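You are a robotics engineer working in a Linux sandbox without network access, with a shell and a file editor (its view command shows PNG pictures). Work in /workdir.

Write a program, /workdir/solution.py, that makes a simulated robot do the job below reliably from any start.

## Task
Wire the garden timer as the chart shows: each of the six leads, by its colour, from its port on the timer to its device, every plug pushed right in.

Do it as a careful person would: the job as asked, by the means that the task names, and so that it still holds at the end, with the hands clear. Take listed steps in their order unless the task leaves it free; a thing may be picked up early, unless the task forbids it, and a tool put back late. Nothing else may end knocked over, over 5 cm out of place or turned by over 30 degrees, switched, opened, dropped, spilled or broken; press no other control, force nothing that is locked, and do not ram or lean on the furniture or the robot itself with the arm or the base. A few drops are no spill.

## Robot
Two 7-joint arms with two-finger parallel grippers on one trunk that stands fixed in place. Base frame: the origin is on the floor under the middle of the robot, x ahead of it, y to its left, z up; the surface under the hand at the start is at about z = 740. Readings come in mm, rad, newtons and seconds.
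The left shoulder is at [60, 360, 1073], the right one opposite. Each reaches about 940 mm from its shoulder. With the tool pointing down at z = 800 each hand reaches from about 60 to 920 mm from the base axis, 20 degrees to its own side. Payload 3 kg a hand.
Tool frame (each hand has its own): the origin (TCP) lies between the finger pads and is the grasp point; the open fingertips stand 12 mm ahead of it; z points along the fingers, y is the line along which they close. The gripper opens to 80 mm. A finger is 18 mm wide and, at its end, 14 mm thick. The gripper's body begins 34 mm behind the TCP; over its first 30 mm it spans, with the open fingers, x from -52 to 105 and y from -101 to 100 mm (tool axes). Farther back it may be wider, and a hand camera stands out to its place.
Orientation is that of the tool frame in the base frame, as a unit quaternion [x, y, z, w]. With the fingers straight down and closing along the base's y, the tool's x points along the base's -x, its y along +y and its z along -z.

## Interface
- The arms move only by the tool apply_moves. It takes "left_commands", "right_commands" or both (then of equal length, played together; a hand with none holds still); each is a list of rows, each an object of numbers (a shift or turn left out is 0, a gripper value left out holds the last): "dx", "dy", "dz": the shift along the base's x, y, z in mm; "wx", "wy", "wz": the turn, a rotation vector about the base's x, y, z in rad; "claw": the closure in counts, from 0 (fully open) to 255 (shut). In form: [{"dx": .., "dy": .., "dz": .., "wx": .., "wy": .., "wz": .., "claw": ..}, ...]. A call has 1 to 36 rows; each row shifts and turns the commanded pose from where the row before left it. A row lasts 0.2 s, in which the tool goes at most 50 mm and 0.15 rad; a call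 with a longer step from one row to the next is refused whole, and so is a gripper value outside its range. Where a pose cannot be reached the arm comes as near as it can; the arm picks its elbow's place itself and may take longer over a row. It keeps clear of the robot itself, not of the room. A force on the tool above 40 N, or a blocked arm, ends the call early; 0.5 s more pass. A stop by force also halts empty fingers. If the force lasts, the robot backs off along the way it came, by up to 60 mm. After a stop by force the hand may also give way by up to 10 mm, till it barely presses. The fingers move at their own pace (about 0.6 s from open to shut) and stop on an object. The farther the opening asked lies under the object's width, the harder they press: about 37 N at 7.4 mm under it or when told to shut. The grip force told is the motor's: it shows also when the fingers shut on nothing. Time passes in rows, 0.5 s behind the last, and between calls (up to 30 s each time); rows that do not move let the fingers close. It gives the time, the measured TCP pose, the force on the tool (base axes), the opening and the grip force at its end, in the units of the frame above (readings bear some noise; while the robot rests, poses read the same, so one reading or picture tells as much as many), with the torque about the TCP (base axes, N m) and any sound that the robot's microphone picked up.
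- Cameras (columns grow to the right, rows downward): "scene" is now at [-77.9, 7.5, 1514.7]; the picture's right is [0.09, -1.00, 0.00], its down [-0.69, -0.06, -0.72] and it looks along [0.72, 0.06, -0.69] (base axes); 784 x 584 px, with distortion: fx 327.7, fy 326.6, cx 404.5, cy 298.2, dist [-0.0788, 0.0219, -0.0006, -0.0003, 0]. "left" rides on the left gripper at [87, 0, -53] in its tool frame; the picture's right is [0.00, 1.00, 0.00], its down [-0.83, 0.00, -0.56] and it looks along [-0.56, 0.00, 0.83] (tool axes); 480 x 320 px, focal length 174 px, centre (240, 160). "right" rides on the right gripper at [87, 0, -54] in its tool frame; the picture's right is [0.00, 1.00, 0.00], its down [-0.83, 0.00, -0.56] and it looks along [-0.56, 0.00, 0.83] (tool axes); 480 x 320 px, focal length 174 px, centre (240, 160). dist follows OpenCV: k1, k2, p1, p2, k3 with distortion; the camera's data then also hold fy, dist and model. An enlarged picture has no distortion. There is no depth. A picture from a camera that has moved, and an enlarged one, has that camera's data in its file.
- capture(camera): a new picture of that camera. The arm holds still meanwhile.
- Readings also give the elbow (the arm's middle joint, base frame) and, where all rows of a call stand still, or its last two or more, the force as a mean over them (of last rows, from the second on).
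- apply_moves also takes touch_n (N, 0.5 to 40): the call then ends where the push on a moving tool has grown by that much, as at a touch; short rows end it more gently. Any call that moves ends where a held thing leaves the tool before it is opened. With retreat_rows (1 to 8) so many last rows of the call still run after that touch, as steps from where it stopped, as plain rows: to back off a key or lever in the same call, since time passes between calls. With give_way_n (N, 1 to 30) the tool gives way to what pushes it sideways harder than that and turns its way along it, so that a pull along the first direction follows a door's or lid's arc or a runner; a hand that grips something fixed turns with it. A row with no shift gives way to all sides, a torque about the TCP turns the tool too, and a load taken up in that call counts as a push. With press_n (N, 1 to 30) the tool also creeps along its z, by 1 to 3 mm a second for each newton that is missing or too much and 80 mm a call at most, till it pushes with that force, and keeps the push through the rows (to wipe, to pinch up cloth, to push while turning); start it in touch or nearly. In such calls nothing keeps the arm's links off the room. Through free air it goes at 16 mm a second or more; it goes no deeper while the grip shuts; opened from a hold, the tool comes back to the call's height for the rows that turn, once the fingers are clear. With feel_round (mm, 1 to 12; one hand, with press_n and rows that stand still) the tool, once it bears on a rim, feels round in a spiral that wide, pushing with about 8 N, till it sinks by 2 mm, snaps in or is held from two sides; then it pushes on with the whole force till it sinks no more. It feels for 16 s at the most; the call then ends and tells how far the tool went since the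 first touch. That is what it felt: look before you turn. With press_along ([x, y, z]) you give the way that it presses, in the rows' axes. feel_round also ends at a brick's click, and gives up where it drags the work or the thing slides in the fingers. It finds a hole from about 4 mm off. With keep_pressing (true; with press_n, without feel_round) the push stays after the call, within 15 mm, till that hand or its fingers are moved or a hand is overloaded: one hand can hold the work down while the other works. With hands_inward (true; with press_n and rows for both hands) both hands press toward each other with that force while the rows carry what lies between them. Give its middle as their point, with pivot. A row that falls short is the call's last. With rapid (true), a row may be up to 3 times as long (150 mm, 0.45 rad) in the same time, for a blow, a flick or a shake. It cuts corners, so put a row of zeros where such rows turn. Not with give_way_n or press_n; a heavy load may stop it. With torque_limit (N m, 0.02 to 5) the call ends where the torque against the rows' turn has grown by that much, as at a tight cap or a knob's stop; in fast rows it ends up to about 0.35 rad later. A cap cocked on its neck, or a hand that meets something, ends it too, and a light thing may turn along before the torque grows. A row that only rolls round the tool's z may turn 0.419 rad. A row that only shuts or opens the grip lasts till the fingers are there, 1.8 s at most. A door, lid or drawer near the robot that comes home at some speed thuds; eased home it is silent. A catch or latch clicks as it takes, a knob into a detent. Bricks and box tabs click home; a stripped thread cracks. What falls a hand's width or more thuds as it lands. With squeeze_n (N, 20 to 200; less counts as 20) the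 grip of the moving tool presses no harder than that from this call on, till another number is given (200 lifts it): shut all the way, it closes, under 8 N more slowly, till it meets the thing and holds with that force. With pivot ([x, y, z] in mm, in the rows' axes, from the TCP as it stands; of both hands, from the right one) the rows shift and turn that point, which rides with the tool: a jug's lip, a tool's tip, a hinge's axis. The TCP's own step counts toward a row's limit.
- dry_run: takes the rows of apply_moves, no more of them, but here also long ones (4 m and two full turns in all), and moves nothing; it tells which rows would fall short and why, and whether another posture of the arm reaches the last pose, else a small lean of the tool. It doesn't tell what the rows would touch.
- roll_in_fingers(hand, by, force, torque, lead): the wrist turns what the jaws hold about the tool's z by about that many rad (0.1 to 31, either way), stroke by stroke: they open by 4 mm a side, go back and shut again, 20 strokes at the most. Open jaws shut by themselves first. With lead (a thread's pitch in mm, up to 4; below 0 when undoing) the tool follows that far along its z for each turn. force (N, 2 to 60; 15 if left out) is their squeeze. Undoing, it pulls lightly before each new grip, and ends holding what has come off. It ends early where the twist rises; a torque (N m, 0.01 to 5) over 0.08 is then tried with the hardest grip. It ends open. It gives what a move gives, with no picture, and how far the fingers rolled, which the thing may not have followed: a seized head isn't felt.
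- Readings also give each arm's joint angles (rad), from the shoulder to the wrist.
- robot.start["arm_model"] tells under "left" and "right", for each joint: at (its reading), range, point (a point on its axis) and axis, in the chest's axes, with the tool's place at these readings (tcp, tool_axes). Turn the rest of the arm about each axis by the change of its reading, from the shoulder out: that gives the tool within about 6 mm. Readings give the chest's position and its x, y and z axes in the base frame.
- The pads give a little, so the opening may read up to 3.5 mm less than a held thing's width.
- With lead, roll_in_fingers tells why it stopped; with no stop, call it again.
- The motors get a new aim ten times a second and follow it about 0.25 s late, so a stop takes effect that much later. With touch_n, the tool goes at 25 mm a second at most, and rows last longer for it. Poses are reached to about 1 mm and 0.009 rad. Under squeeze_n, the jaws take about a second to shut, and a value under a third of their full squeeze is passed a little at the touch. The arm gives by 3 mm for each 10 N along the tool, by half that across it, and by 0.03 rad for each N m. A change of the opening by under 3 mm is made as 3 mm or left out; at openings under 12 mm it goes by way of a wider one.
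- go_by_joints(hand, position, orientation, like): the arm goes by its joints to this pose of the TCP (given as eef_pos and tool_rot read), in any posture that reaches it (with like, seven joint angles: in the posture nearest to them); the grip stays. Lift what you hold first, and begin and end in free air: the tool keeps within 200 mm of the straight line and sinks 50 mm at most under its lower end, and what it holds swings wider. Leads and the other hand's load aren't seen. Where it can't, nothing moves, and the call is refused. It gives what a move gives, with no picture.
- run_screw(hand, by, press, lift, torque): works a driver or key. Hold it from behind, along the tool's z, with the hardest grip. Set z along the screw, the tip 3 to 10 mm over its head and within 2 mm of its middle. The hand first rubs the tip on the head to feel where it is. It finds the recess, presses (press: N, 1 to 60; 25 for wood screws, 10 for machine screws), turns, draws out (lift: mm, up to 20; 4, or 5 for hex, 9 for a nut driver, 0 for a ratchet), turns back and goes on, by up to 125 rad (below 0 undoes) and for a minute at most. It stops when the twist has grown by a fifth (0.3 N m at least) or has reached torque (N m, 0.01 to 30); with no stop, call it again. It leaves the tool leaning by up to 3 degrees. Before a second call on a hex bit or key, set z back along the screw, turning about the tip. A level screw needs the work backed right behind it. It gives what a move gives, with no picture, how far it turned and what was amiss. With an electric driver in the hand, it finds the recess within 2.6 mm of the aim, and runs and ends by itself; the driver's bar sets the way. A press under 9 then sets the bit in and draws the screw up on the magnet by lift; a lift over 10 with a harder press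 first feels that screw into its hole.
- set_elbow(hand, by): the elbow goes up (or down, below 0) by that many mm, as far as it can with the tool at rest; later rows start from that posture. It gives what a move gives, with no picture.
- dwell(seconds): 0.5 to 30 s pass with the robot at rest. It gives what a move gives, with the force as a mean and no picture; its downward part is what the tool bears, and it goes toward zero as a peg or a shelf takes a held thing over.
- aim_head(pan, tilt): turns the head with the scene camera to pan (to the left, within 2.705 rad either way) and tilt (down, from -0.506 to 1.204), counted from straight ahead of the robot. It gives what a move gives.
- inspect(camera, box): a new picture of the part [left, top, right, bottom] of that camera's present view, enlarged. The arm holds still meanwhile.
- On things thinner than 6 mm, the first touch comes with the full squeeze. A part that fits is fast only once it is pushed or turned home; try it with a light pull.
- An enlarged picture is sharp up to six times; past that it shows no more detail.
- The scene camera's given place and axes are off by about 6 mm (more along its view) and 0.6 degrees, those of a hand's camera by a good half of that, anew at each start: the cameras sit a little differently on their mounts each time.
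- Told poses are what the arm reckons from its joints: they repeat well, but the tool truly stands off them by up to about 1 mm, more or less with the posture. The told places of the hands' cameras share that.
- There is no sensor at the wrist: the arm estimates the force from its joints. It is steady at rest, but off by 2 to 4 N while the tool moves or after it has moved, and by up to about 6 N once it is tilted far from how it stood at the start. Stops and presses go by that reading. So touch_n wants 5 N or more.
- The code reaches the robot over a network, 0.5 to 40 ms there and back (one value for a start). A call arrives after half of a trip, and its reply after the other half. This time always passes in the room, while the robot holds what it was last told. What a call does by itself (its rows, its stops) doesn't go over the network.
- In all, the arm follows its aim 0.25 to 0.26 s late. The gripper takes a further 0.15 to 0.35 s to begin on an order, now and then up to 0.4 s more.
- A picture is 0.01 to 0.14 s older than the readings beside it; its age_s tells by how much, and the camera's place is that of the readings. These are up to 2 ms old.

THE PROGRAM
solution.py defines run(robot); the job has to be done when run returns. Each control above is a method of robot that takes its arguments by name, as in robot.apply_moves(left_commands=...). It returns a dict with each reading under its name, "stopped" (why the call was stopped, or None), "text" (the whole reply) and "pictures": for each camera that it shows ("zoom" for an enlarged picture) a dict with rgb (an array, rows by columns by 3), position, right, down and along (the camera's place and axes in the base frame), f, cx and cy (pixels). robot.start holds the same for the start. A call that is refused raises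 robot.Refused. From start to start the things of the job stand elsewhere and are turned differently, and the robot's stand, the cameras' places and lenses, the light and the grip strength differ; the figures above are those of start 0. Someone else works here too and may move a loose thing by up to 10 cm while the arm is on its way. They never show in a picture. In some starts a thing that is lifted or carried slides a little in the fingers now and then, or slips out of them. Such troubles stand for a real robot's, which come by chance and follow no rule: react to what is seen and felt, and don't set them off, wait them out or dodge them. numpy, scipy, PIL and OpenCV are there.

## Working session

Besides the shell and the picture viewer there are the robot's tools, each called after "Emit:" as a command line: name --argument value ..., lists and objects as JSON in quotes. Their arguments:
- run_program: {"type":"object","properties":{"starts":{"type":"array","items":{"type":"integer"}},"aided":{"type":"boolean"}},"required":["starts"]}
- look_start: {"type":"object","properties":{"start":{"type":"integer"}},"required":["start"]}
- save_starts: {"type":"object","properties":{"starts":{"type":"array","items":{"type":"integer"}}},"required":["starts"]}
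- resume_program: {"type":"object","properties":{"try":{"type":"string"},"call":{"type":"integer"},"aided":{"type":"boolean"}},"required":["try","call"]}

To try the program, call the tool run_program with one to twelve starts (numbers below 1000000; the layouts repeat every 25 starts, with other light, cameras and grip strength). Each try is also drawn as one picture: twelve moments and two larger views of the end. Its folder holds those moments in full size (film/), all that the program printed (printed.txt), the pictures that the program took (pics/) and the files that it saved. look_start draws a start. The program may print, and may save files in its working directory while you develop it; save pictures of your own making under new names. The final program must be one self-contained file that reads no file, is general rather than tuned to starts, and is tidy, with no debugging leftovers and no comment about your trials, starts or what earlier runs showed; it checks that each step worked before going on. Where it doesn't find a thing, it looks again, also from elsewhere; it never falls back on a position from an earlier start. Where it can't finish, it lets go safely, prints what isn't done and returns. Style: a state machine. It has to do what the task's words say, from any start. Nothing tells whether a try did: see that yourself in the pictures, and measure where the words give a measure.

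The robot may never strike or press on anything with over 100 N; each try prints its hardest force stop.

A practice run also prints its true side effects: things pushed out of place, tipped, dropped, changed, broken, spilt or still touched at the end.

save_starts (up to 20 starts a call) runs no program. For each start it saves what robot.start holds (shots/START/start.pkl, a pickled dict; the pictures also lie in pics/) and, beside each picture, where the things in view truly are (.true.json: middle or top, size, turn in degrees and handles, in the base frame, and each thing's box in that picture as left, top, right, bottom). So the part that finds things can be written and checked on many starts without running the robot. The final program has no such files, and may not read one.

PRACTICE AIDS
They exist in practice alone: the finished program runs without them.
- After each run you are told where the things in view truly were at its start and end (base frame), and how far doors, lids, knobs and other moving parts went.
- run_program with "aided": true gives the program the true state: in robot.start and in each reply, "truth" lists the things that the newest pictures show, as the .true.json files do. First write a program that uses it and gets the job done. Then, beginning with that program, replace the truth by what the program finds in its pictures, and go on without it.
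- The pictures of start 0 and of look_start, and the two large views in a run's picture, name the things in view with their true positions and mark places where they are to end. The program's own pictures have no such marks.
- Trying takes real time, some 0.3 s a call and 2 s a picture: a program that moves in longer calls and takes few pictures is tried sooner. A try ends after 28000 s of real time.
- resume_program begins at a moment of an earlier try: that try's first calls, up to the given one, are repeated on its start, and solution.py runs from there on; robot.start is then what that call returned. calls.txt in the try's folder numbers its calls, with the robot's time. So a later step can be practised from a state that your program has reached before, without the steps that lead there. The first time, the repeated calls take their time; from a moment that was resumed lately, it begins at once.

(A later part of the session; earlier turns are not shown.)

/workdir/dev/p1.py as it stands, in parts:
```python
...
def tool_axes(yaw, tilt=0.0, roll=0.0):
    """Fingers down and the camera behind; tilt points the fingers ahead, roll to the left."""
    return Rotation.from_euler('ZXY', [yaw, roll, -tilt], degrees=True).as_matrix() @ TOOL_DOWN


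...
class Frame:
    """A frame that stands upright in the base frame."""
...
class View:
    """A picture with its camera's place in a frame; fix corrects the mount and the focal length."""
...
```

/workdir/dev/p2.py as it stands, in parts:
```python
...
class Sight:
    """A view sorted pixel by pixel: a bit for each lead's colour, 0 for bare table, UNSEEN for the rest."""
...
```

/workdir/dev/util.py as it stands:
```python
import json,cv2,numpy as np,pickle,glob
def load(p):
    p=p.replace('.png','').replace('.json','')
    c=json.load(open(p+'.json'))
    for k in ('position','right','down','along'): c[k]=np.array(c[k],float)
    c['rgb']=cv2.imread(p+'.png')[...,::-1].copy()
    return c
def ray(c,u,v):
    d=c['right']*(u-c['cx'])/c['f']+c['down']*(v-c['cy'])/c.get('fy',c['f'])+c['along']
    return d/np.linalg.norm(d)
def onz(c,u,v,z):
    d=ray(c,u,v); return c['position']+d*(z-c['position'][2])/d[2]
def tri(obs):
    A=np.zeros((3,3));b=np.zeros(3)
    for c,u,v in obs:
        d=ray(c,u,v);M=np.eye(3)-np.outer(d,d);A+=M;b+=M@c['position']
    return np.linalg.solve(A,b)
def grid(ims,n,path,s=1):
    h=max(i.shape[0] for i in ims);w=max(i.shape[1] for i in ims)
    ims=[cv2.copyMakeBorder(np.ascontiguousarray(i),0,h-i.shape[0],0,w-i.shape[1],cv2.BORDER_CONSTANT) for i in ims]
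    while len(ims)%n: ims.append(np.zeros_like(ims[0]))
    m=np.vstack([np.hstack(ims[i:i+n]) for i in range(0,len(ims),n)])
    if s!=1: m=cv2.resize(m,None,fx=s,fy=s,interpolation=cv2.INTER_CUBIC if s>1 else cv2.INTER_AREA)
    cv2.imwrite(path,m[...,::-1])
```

View /workdir/start0/pics/000_scene.png

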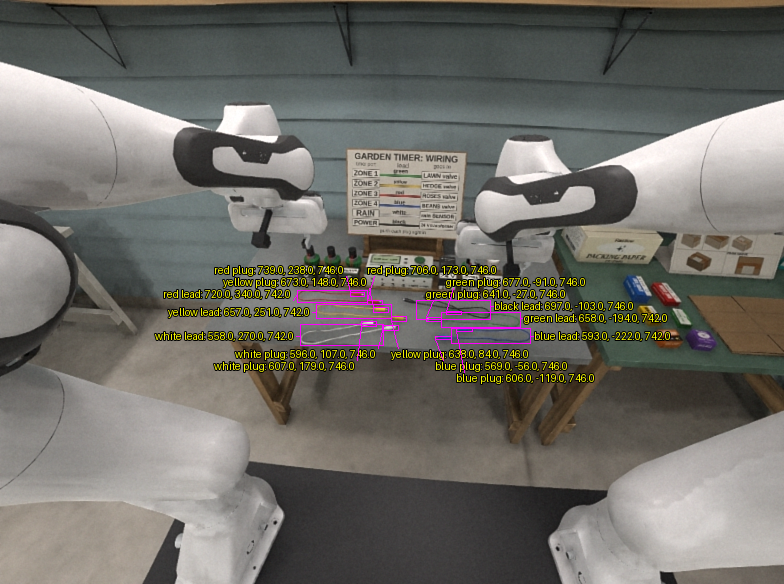

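```bash
cd /workdir/dev && python t2.py && cat base.py e4.py | head -150; ls v
```

```text
009_start2 -251.5 0.5 0.1 1.6 gre 0.99 1.3[0.99 [-1.1  0.9 -0.6] p-2 h1]; gre 0.99 2.0[1.00 [-0.9  1.2 -1.5] p-1 h3]; yel 1.00 2.3[1.00 [ 0.5 -0.5 -0.3] p0 h0]; yel 1.00 2.1[1.00 [ 0.3  0.5 -0. ] p-0 h-0]; red 1.00 2.0[1.00 [ 0.7  0.1 -0.6] p0 h0]; red 1.00 1.8; blu 1.00 2.2[1.00 [-0.6  1.  -0.4] p0 h1]; blu 0.98 2.3; whi 0.94 3.5; whi 0.94 3.4[0.99 [-0.7 -0.3  0. ] p1 h-0]; bla 0.83 0.0; bla 0.80 0.0[0.97  p1 h2]; bla 0.66 0.0
010_start1 -251.5 0.5 0.0 1.5 gre 0.99 1.5; gre 0.98 1.7[0.99 [-0.1  1.3 -0.9] p-3 h3]; yel 1.00 1.0[1.00 [-0.8 -1.2 -0.6] p-0 h-0]; yel 1.00 1.1[1.00 [-0.7 -0.6 -0. ] p-1 h-1]; red 1.00 1.3[1.00 [-0.3 -0.6 -0.2] p-1 h-1]; red 0.91 2.1[1.00 [-0.1 -1.4 -0.7] p0 h0]; blu 1.00 1.3[1.00 [-0.2  0.2 -0.1] p-1 h1]; blu 1.00 1.8[1.00 [-0.2 -0.2 -0.4] p0 h0]; whi 0.94 3.4[0.94 [-0.9 -0.3 -0.1] p-2 h-4]; whi 0.92 3.6; bla 0.83 0.0[0.93  p0 h1]; bla 0.80 0.0
010_start3 -250.5 0.4 0.1 1.0 gre 0.96 4.6; gre 0.79 4.4[1.00 [ 1.8  1.5 -1.6] p0 h1]; yel 1.00 3.0[1.00 [ 1.4 -0.  -0.8] p-1 h-1]; yel 0.85 1.6; red 1.00 1.8; red 0.99 2.5[0.96 [ 0.9 -0.8 -0.6] p1 h1]; blu 1.00 3.7; blu 1.00 3.3[0.97 [1.5 1.3 0. ] p-0 h-0]; whi 0.75 5.8; whi 0.69 3.2[0.97 [ 0.4 -0.6  0.7] p-1 h-6]; bla 0.88 0.0; bla 0.83 0.0; bla 0.53 0.0
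010_start5 -208.5 0.4 0.0 1.2 gre 1.00 1.5[0.96 [ 0.4  0.  -0.6] p-1 h2]; gre 0.99 2.0[1.00 [ 0.8 -1.5 -2.6] p-1 h1]; yel 1.00 1.1[1.00 [-0.8 -0.2 -1.1] p-1 h-1]; yel 1.00 3.2; red 1.00 1.6; red 1.00 1.3[1.00 [ 0.4 -0.  -0.7] p-0 h-1]; blu 0.94 2.7; blu 0.88 2.1; whi 0.76 2.8[0.80 [-0.9  0.8 -0.3] p1 h-0]; whi 0.71 3.0; bla 0.80 0.0[0.92  p1 h2]; bla 0.77 0.0; bla 0.55 0.0
010_start7 -203.5 0.4 0.0 1.2 gre 0.99 2.1; gre 0.97 1.4[0.99 [-0.5  1.3 -0.3] p1 h0]; yel 1.00 2.1[1.00 [ 0.2 -1.2 -0.8] p-1 h-2]; yel 0.87 2.0; red 1.00 1.4[1.00 [ 0.2 -0.4 -0.4] p0 h0]; red 1.00 1.8[1.00 [ 0.3 -0.5 -0.9] p2 h0]; blu 1.00 2.2[1.00 [-0.3  1.1 -1. ] p1 h-0]; blu 0.92 1.9[1.00 [ 0.3  0.8 -0.5] p-1 h2]; whi 0.95 3.0[0.91 [-0.6 -0.7 -0.7] p-1 h-3]; whi 0.92 3.2; bla 0.82 0.0[0.95  p1 h2]; bla 0.81 0.0[0.97  p0 h2]
010_start8 -251.5 0.4 0.1 1.2 gre 0.99 3.3[0.95 [-0.  -0.5 -1.8] p-1 h2]; gre 0.98 2.5[0.99 [-0.4 -1.  -1.6] p-1 h2]; yel 1.00 2.8; yel 1.00 2.7[1.00 [ 0.2 -0.2 -0.9] p-0 h-1]; red 1.00 2.6[0.95 [ 0.6 -0.1 -1.9] p-1 h-0]; red 0.83 2.9; blu 1.00 2.3[1.00 [-0.2 -1.  -2.5] p0 h0]; blu 1.00 2.4; whi 0.95 3.9[0.90 [-0.1  0.2 -1.8] p-3 h-4]; whi 0.89 4.7[0.89 [ 0.3  0.6 -1.4] p-2 h-5]; bla 0.80 0.0; bla 0.77 0.0
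010_start11 -250.5 0.4 0.1 1.3 gre 0.97 4.1; gre 0.85 2.6[1.00 [ 0.1  0.5 -1.2] p2 h-0]; yel 1.00 2.7[1.00 [-0.1 -0.2 -1.6] p1 h0]; yel 0.89 2.4[1.00 [-0.   0.5 -1.1] p-1 h-1]; red 1.00 2.8; red 1.00 2.3; blu 0.92 3.7[1.00 [ 0.6 -0.1 -0.8] p3 h-1]; blu 0.92 3.5; whi 0.87 3.4[0.87 [-0.8  0.3 -0.1] p-1 h-3]; whi 0.85 4.5; bla 0.84 0.0[0.98  p0 h2]; bla 0.80 0.0[0.98  p1 h1]
import numpy as np, pickle, time, cv2
from scipy.spatial.transform import Rotation as Rot
R0=np.diag([-1.,1,-1])
def tool(yaw,tilt=0.):
    return Rot.from_euler('z',yaw,degrees=True).as_matrix()@Rot.from_euler('y',-tilt,degrees=True).as_matrix()@R0
class B:
    def __init__(s,robot):
        s.robot=robot; s.r=robot.start; s.log=[]
    def pose(s,h): return np.array(s.r[h+'_eef_pos'],float),Rot.from_quat(s.r[h+'_tool_rot']).as_matrix()
    def go(s,h,p,R=None,step=45,claw=None,still=0,**kw):
        p0,R_0=s.pose(h)
        d=np.array(p,float)-p0
        w=np.zeros(3) if R is None else Rot.from_matrix(R@R_0.T).as_rotvec()
        n=max(1,int(np.ceil(max(np.linalg.norm(d)/step,np.linalg.norm(w)/0.14))))
        row=dict(zip(('dx','dy','dz','wx','wy','wz'),map(float,np.r_[d,w]/n)))
        if claw is not None: row['claw']=claw
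        rows=[row]*n+[{'dx':0}]*still
        while rows:
            s.r=s.robot.apply_moves(**{h+'_commands':rows[:36]},**kw); rows=rows[36:]
            if s.r['stopped']: break
        p1,R1=s.pose(h)
        return np.linalg.norm(p1-p)
    def rows(s,h,rows,**kw):
        s.r=s.robot.apply_moves(**{h+'_commands':rows},**kw); return s.r
    def show(s,h,tag=''):
        r=s.r
        print(tag,r['t'],r[h+'_eef_pos'],r[h+'_tool_rot'],'F',r[h+'_contact_force'],'M',r[h+'_moment'],'gap',r[h+'_finger_gap'],r[h+'_grip_force'],r['stopped'], [l for l in r['text'].split('\n') if ':' not in l or l.split(':')[0] not in r])
    def pic(s,cam,box=None):
        r=s.robot.capture(camera=cam) if box is None else s.robot.inspect(camera=cam,box=list(box))
        p=r['pictures'][cam if box is None else 'zoom']
        if cam!='scene': p['tcp']=s.pose(cam)
        p['cam']=cam
        s.log.append(p); s.truth=r.get('truth')
        return p
    def look(s,cam,pt,zoom):
        p,R=s.pose(cam)
        q=R.T@(np.array(pt,float)-p)-[87,0,-53]
        x,y,z=q[1],q@[-.827,0,-.563],q@[-.563,0,.827]
        u,v=240+174.2*x/z,160+174.2*y/z
        w,h=240/zoom,160/zoom
        u=np.clip(u,w,480-w);v=np.clip(v,h,320-h)
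        return s.pic(cam,[int(u-w),int(v-h),int(u-w)+int(2*w),int(v-h)+int(2*h)])
def cl(mm): return int(round(255*(1-mm/80)))
def run(robot):
    b=B(robot)
    T=16
    h='left'
    b.go('right',[560,-300,900],tool(60,20),claw=0)
    def pick(p,yaw,T,roll=0):
        R=Rot.from_euler('z',yaw,degrees=True).as_matrix()@Rot.from_euler('x',roll,degrees=True).as_matrix()@tool(0,T)
        d=-Rot.from_euler('z',yaw,degrees=True).as_matrix()@Rot.from_euler('x',roll,degrees=True).as_matrix()@np.array([0,0,-1.])
        p=np.array(p,float)
        b.go(h,p+[0,0,90],R,claw=cl(18 if roll else 22),still=1)
        b.go(h,p+d*20,R,still=1)
        b.go(h,p+d*4,R,touch_n=5,step=2); b.show(h,'touch')
        b.rows(h,[{'claw':255}]); b.show(h,'shut')
        q,R=b.pose(h)
        off=R.T@(p-q)
        b.go(h,q+[0,0,45],R,still=1); b.show(h,'up')
        b.look(h,b.pose(h)[0]-[0,0,10],4)
        return off
    off=pick([638,84,746],-92.5,T); print(off)
    R=tool(0,T)
    S=np.array([777.3,154.8,788])
    def at(dx,dy=0,dz=0): return S+[dx-15.5,dy,dz]-R@off
    b.go(h,at(-40),R,still=1)
    for dy,dz in ((0,0),(1.2,0),(2.2,0),(3.2,0),(0,1.5),(0,3),(0,-1.5),(0,-3)):
        b.go(h,at(-12,dy,dz),R,still=1); b.go(h,at(-12,dy,dz),R,still=2)
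        p0=b.pose(h)[0]; f0=np.array(b.r[h+'_contact_force'])
        o=[]
        for k in range(3):
            b.rows(h,[{'dx':3.2}]+[{'dx':0}]*2)
            o.append(((b.pose(h)[0]-at(0)).round(1).tolist(),(b.r[h+'_contact_force']-f0).round().tolist()))
        b.rows(h,[{'dx':-3.2}]*3+[{'dx':0}]*2)
        print((p0-at(0)).round(1),o,'back',(b.pose(h)[0]-at(0)).round(1),(b.r[h+'_contact_force']-f0).round())
        b.rows(h,[{'dx':-4}]*2+[{'dx':0}]*2)
    b.go(h,at(-12,2.5,2),R,still=1)
    b.look(h,b.pose(h)[0]-[0,0,10],4)
    b.rows(h,[{'dx':0}]*10,press_n=28,press_along=[1,0,0],feel_round=4); b.show(h,'feel'); print((b.pose(h)[0]-at(0)).round(1), b.r['text'][:400])
    b.rows(h,[{'dx':0}]*3); b.show(h,'rest')
    for k in range(9):
        b.rows(h,[{'dx':-1.5}]+[{'dx':0}]*2); print('pull',(b.pose(h)[0]-at(0)).round(1),b.r[h+'_contact_force'])
    b.go(h,at(-20),R,still=1)
    def insert():
        b.go(h,at(-12),R,still=1);b.go(h,at(-12),R,still=1)
        b.rows(h,[{'dx':2}]*11+[{'dx':0}]*3); print('in',(b.pose(h)[0]-at(0)).round(1),b.r[h+'_contact_force'])
        b.rows(h,[{'dx':b.r[h+'_contact_force'][0]*.3}]+[{'dx':0}]*2); print('relax',(b.pose(h)[0]-at(0)).round(1),b.r[h+'_contact_force'])
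        b.rows(h,[{'claw':cl(20)}])
        b.go(h,b.pose(h)[0]+[-5,0,50])
        b.look(h,S,4)
        b.go(h,[550,350,950],tool(0,0))
        b.pic('scene',[280,230,540,360])
    insert()
    off=pick([673,148,746],-90,T); print(off)
    S=np.array([777.3,426.3,788]); b.go(h,at(-110,-100,20),tool(0,T)); b.go(h,at(-60,0,20),R)
    insert()
    pickle.dump(b.log,open('log.pkl','wb'))
a.png
b.png
m0.png
m1.png
```

View /workdir/dev/v/a.png

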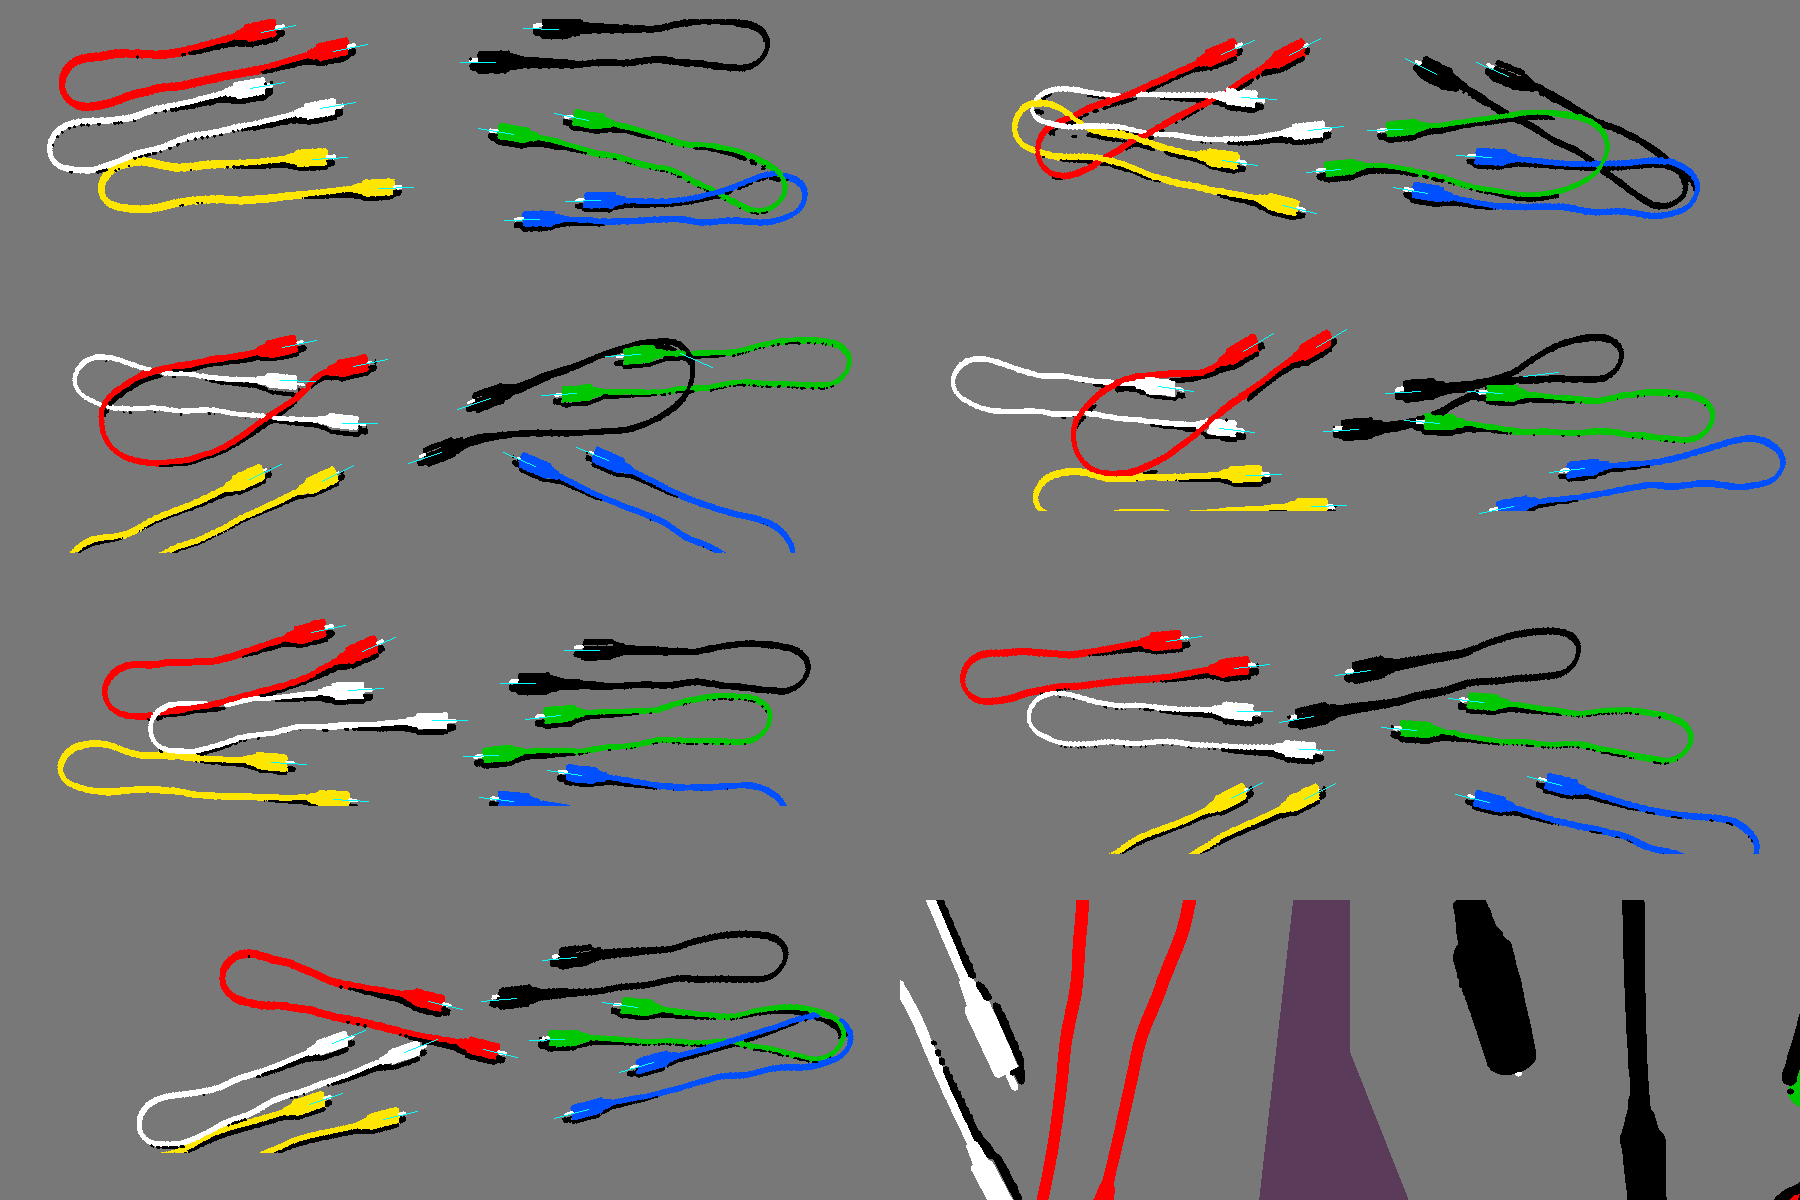

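```bash
cd /workdir/dev && cat > t3.py <<'E'
from util import *
D=pickle.load(open('../runs/010_start5/log.pkl','rb'))
ims=[p['rgb'] for p in D['tiles']]+[D['tops'][i][3]['rgb'] for i in (0,4,5)]
print([i.shape for i in ims])
grid(ims,2,'v/b.png')
E
python t3.py
```

```text
[(585, 784, 3), (585, 784, 3), (585, 784, 3), (320, 480, 3), (320, 480, 3), (320, 480, 3)]
```

View /workdir/dev/v/b.png

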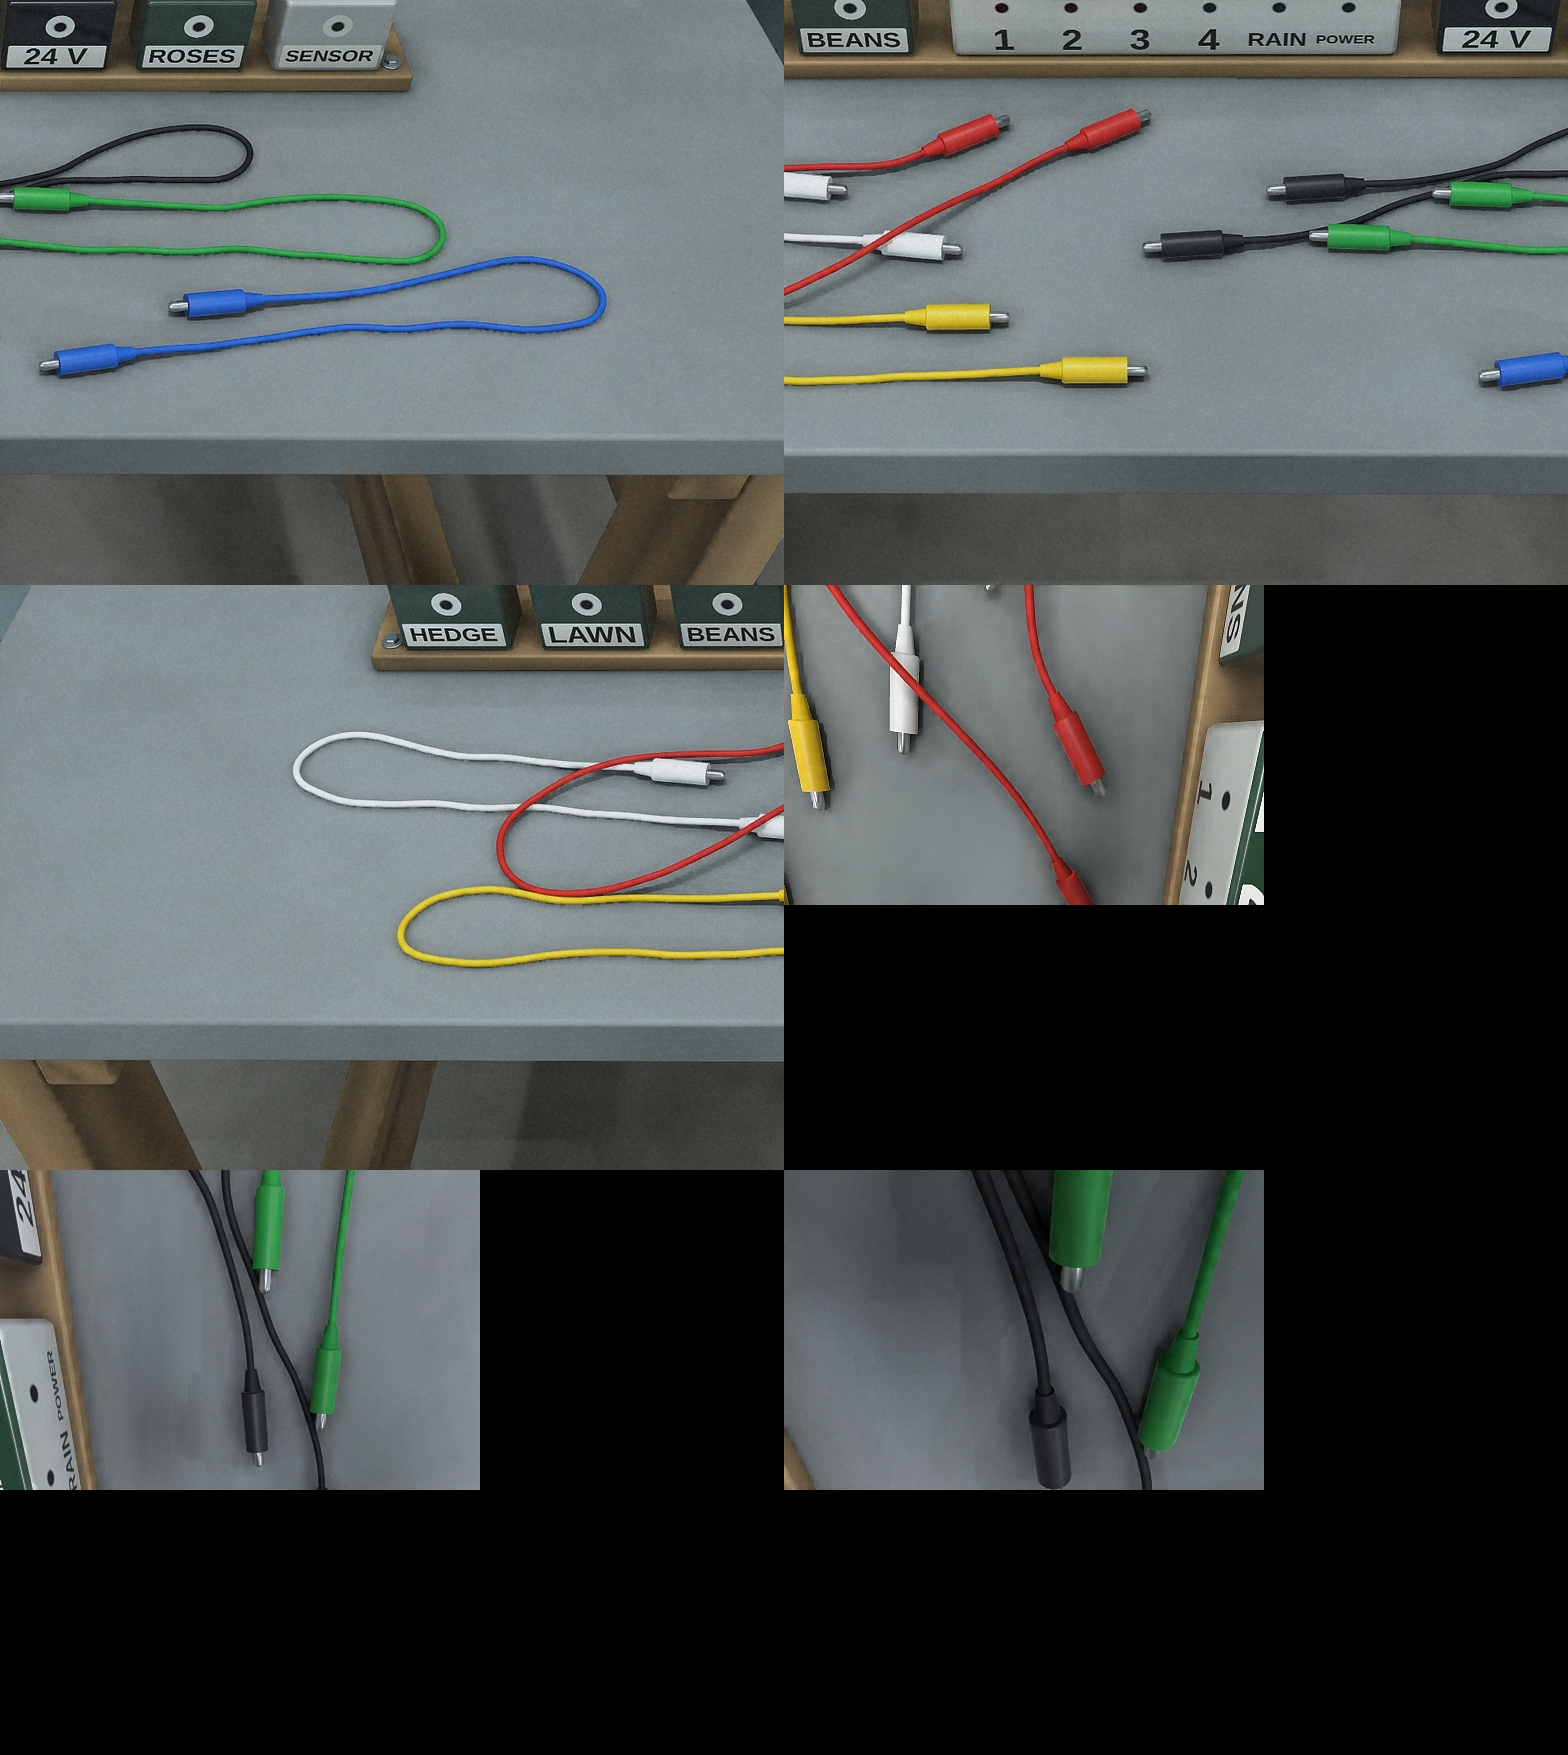

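```bash
cd /workdir/dev && cat > t4.py <<'E'
from util import *
exec(open('p1.py').read()+open('p2.py').read())
ims=[]
for run in ('009_start2','010_start1','010_start3','010_start5','010_start7','010_start8'):
    D=pickle.load(open(f'../runs/{run}/log.pkl','rb')); fr=Frame(*D['frame'])
    V=[View(p,fr,D['fix']['scene']) for p in D['tiles']]
    S=[Sight(V[1],-251)]
    for h,p,g,pic in [D['tops'][i] for i in (4,5)]:
        S.append(Sight(View(pic,fr,D['fix'][h]),-251,(p[:3],tool_axes(*p[3:]),g)))
    for k,s in enumerate(S):
        v=s.ratio.max(axis=2)
        im=np.clip(s.ratio*120,0,255).astype(np.uint8)
        for t,c in ((.65,(0,200,200)),(.57,(0,0,255)),(.5,(0,160,0)),(.43,(255,200,0)),(.36,(255,0,0)),(.29,(0,0,0))): im[v<t]=c
        ims.append(cv2.resize(im[90:290,400:784],None,fx=1.6,fy=1.6,interpolation=cv2.INTER_NEAREST) if k==0 else im)
grid([np.hstack(ims[i:i+3]) for i in range(0,18,3)],1,'v/a.png',0.85)
E
python t4.py
```

```text
(no output)
```

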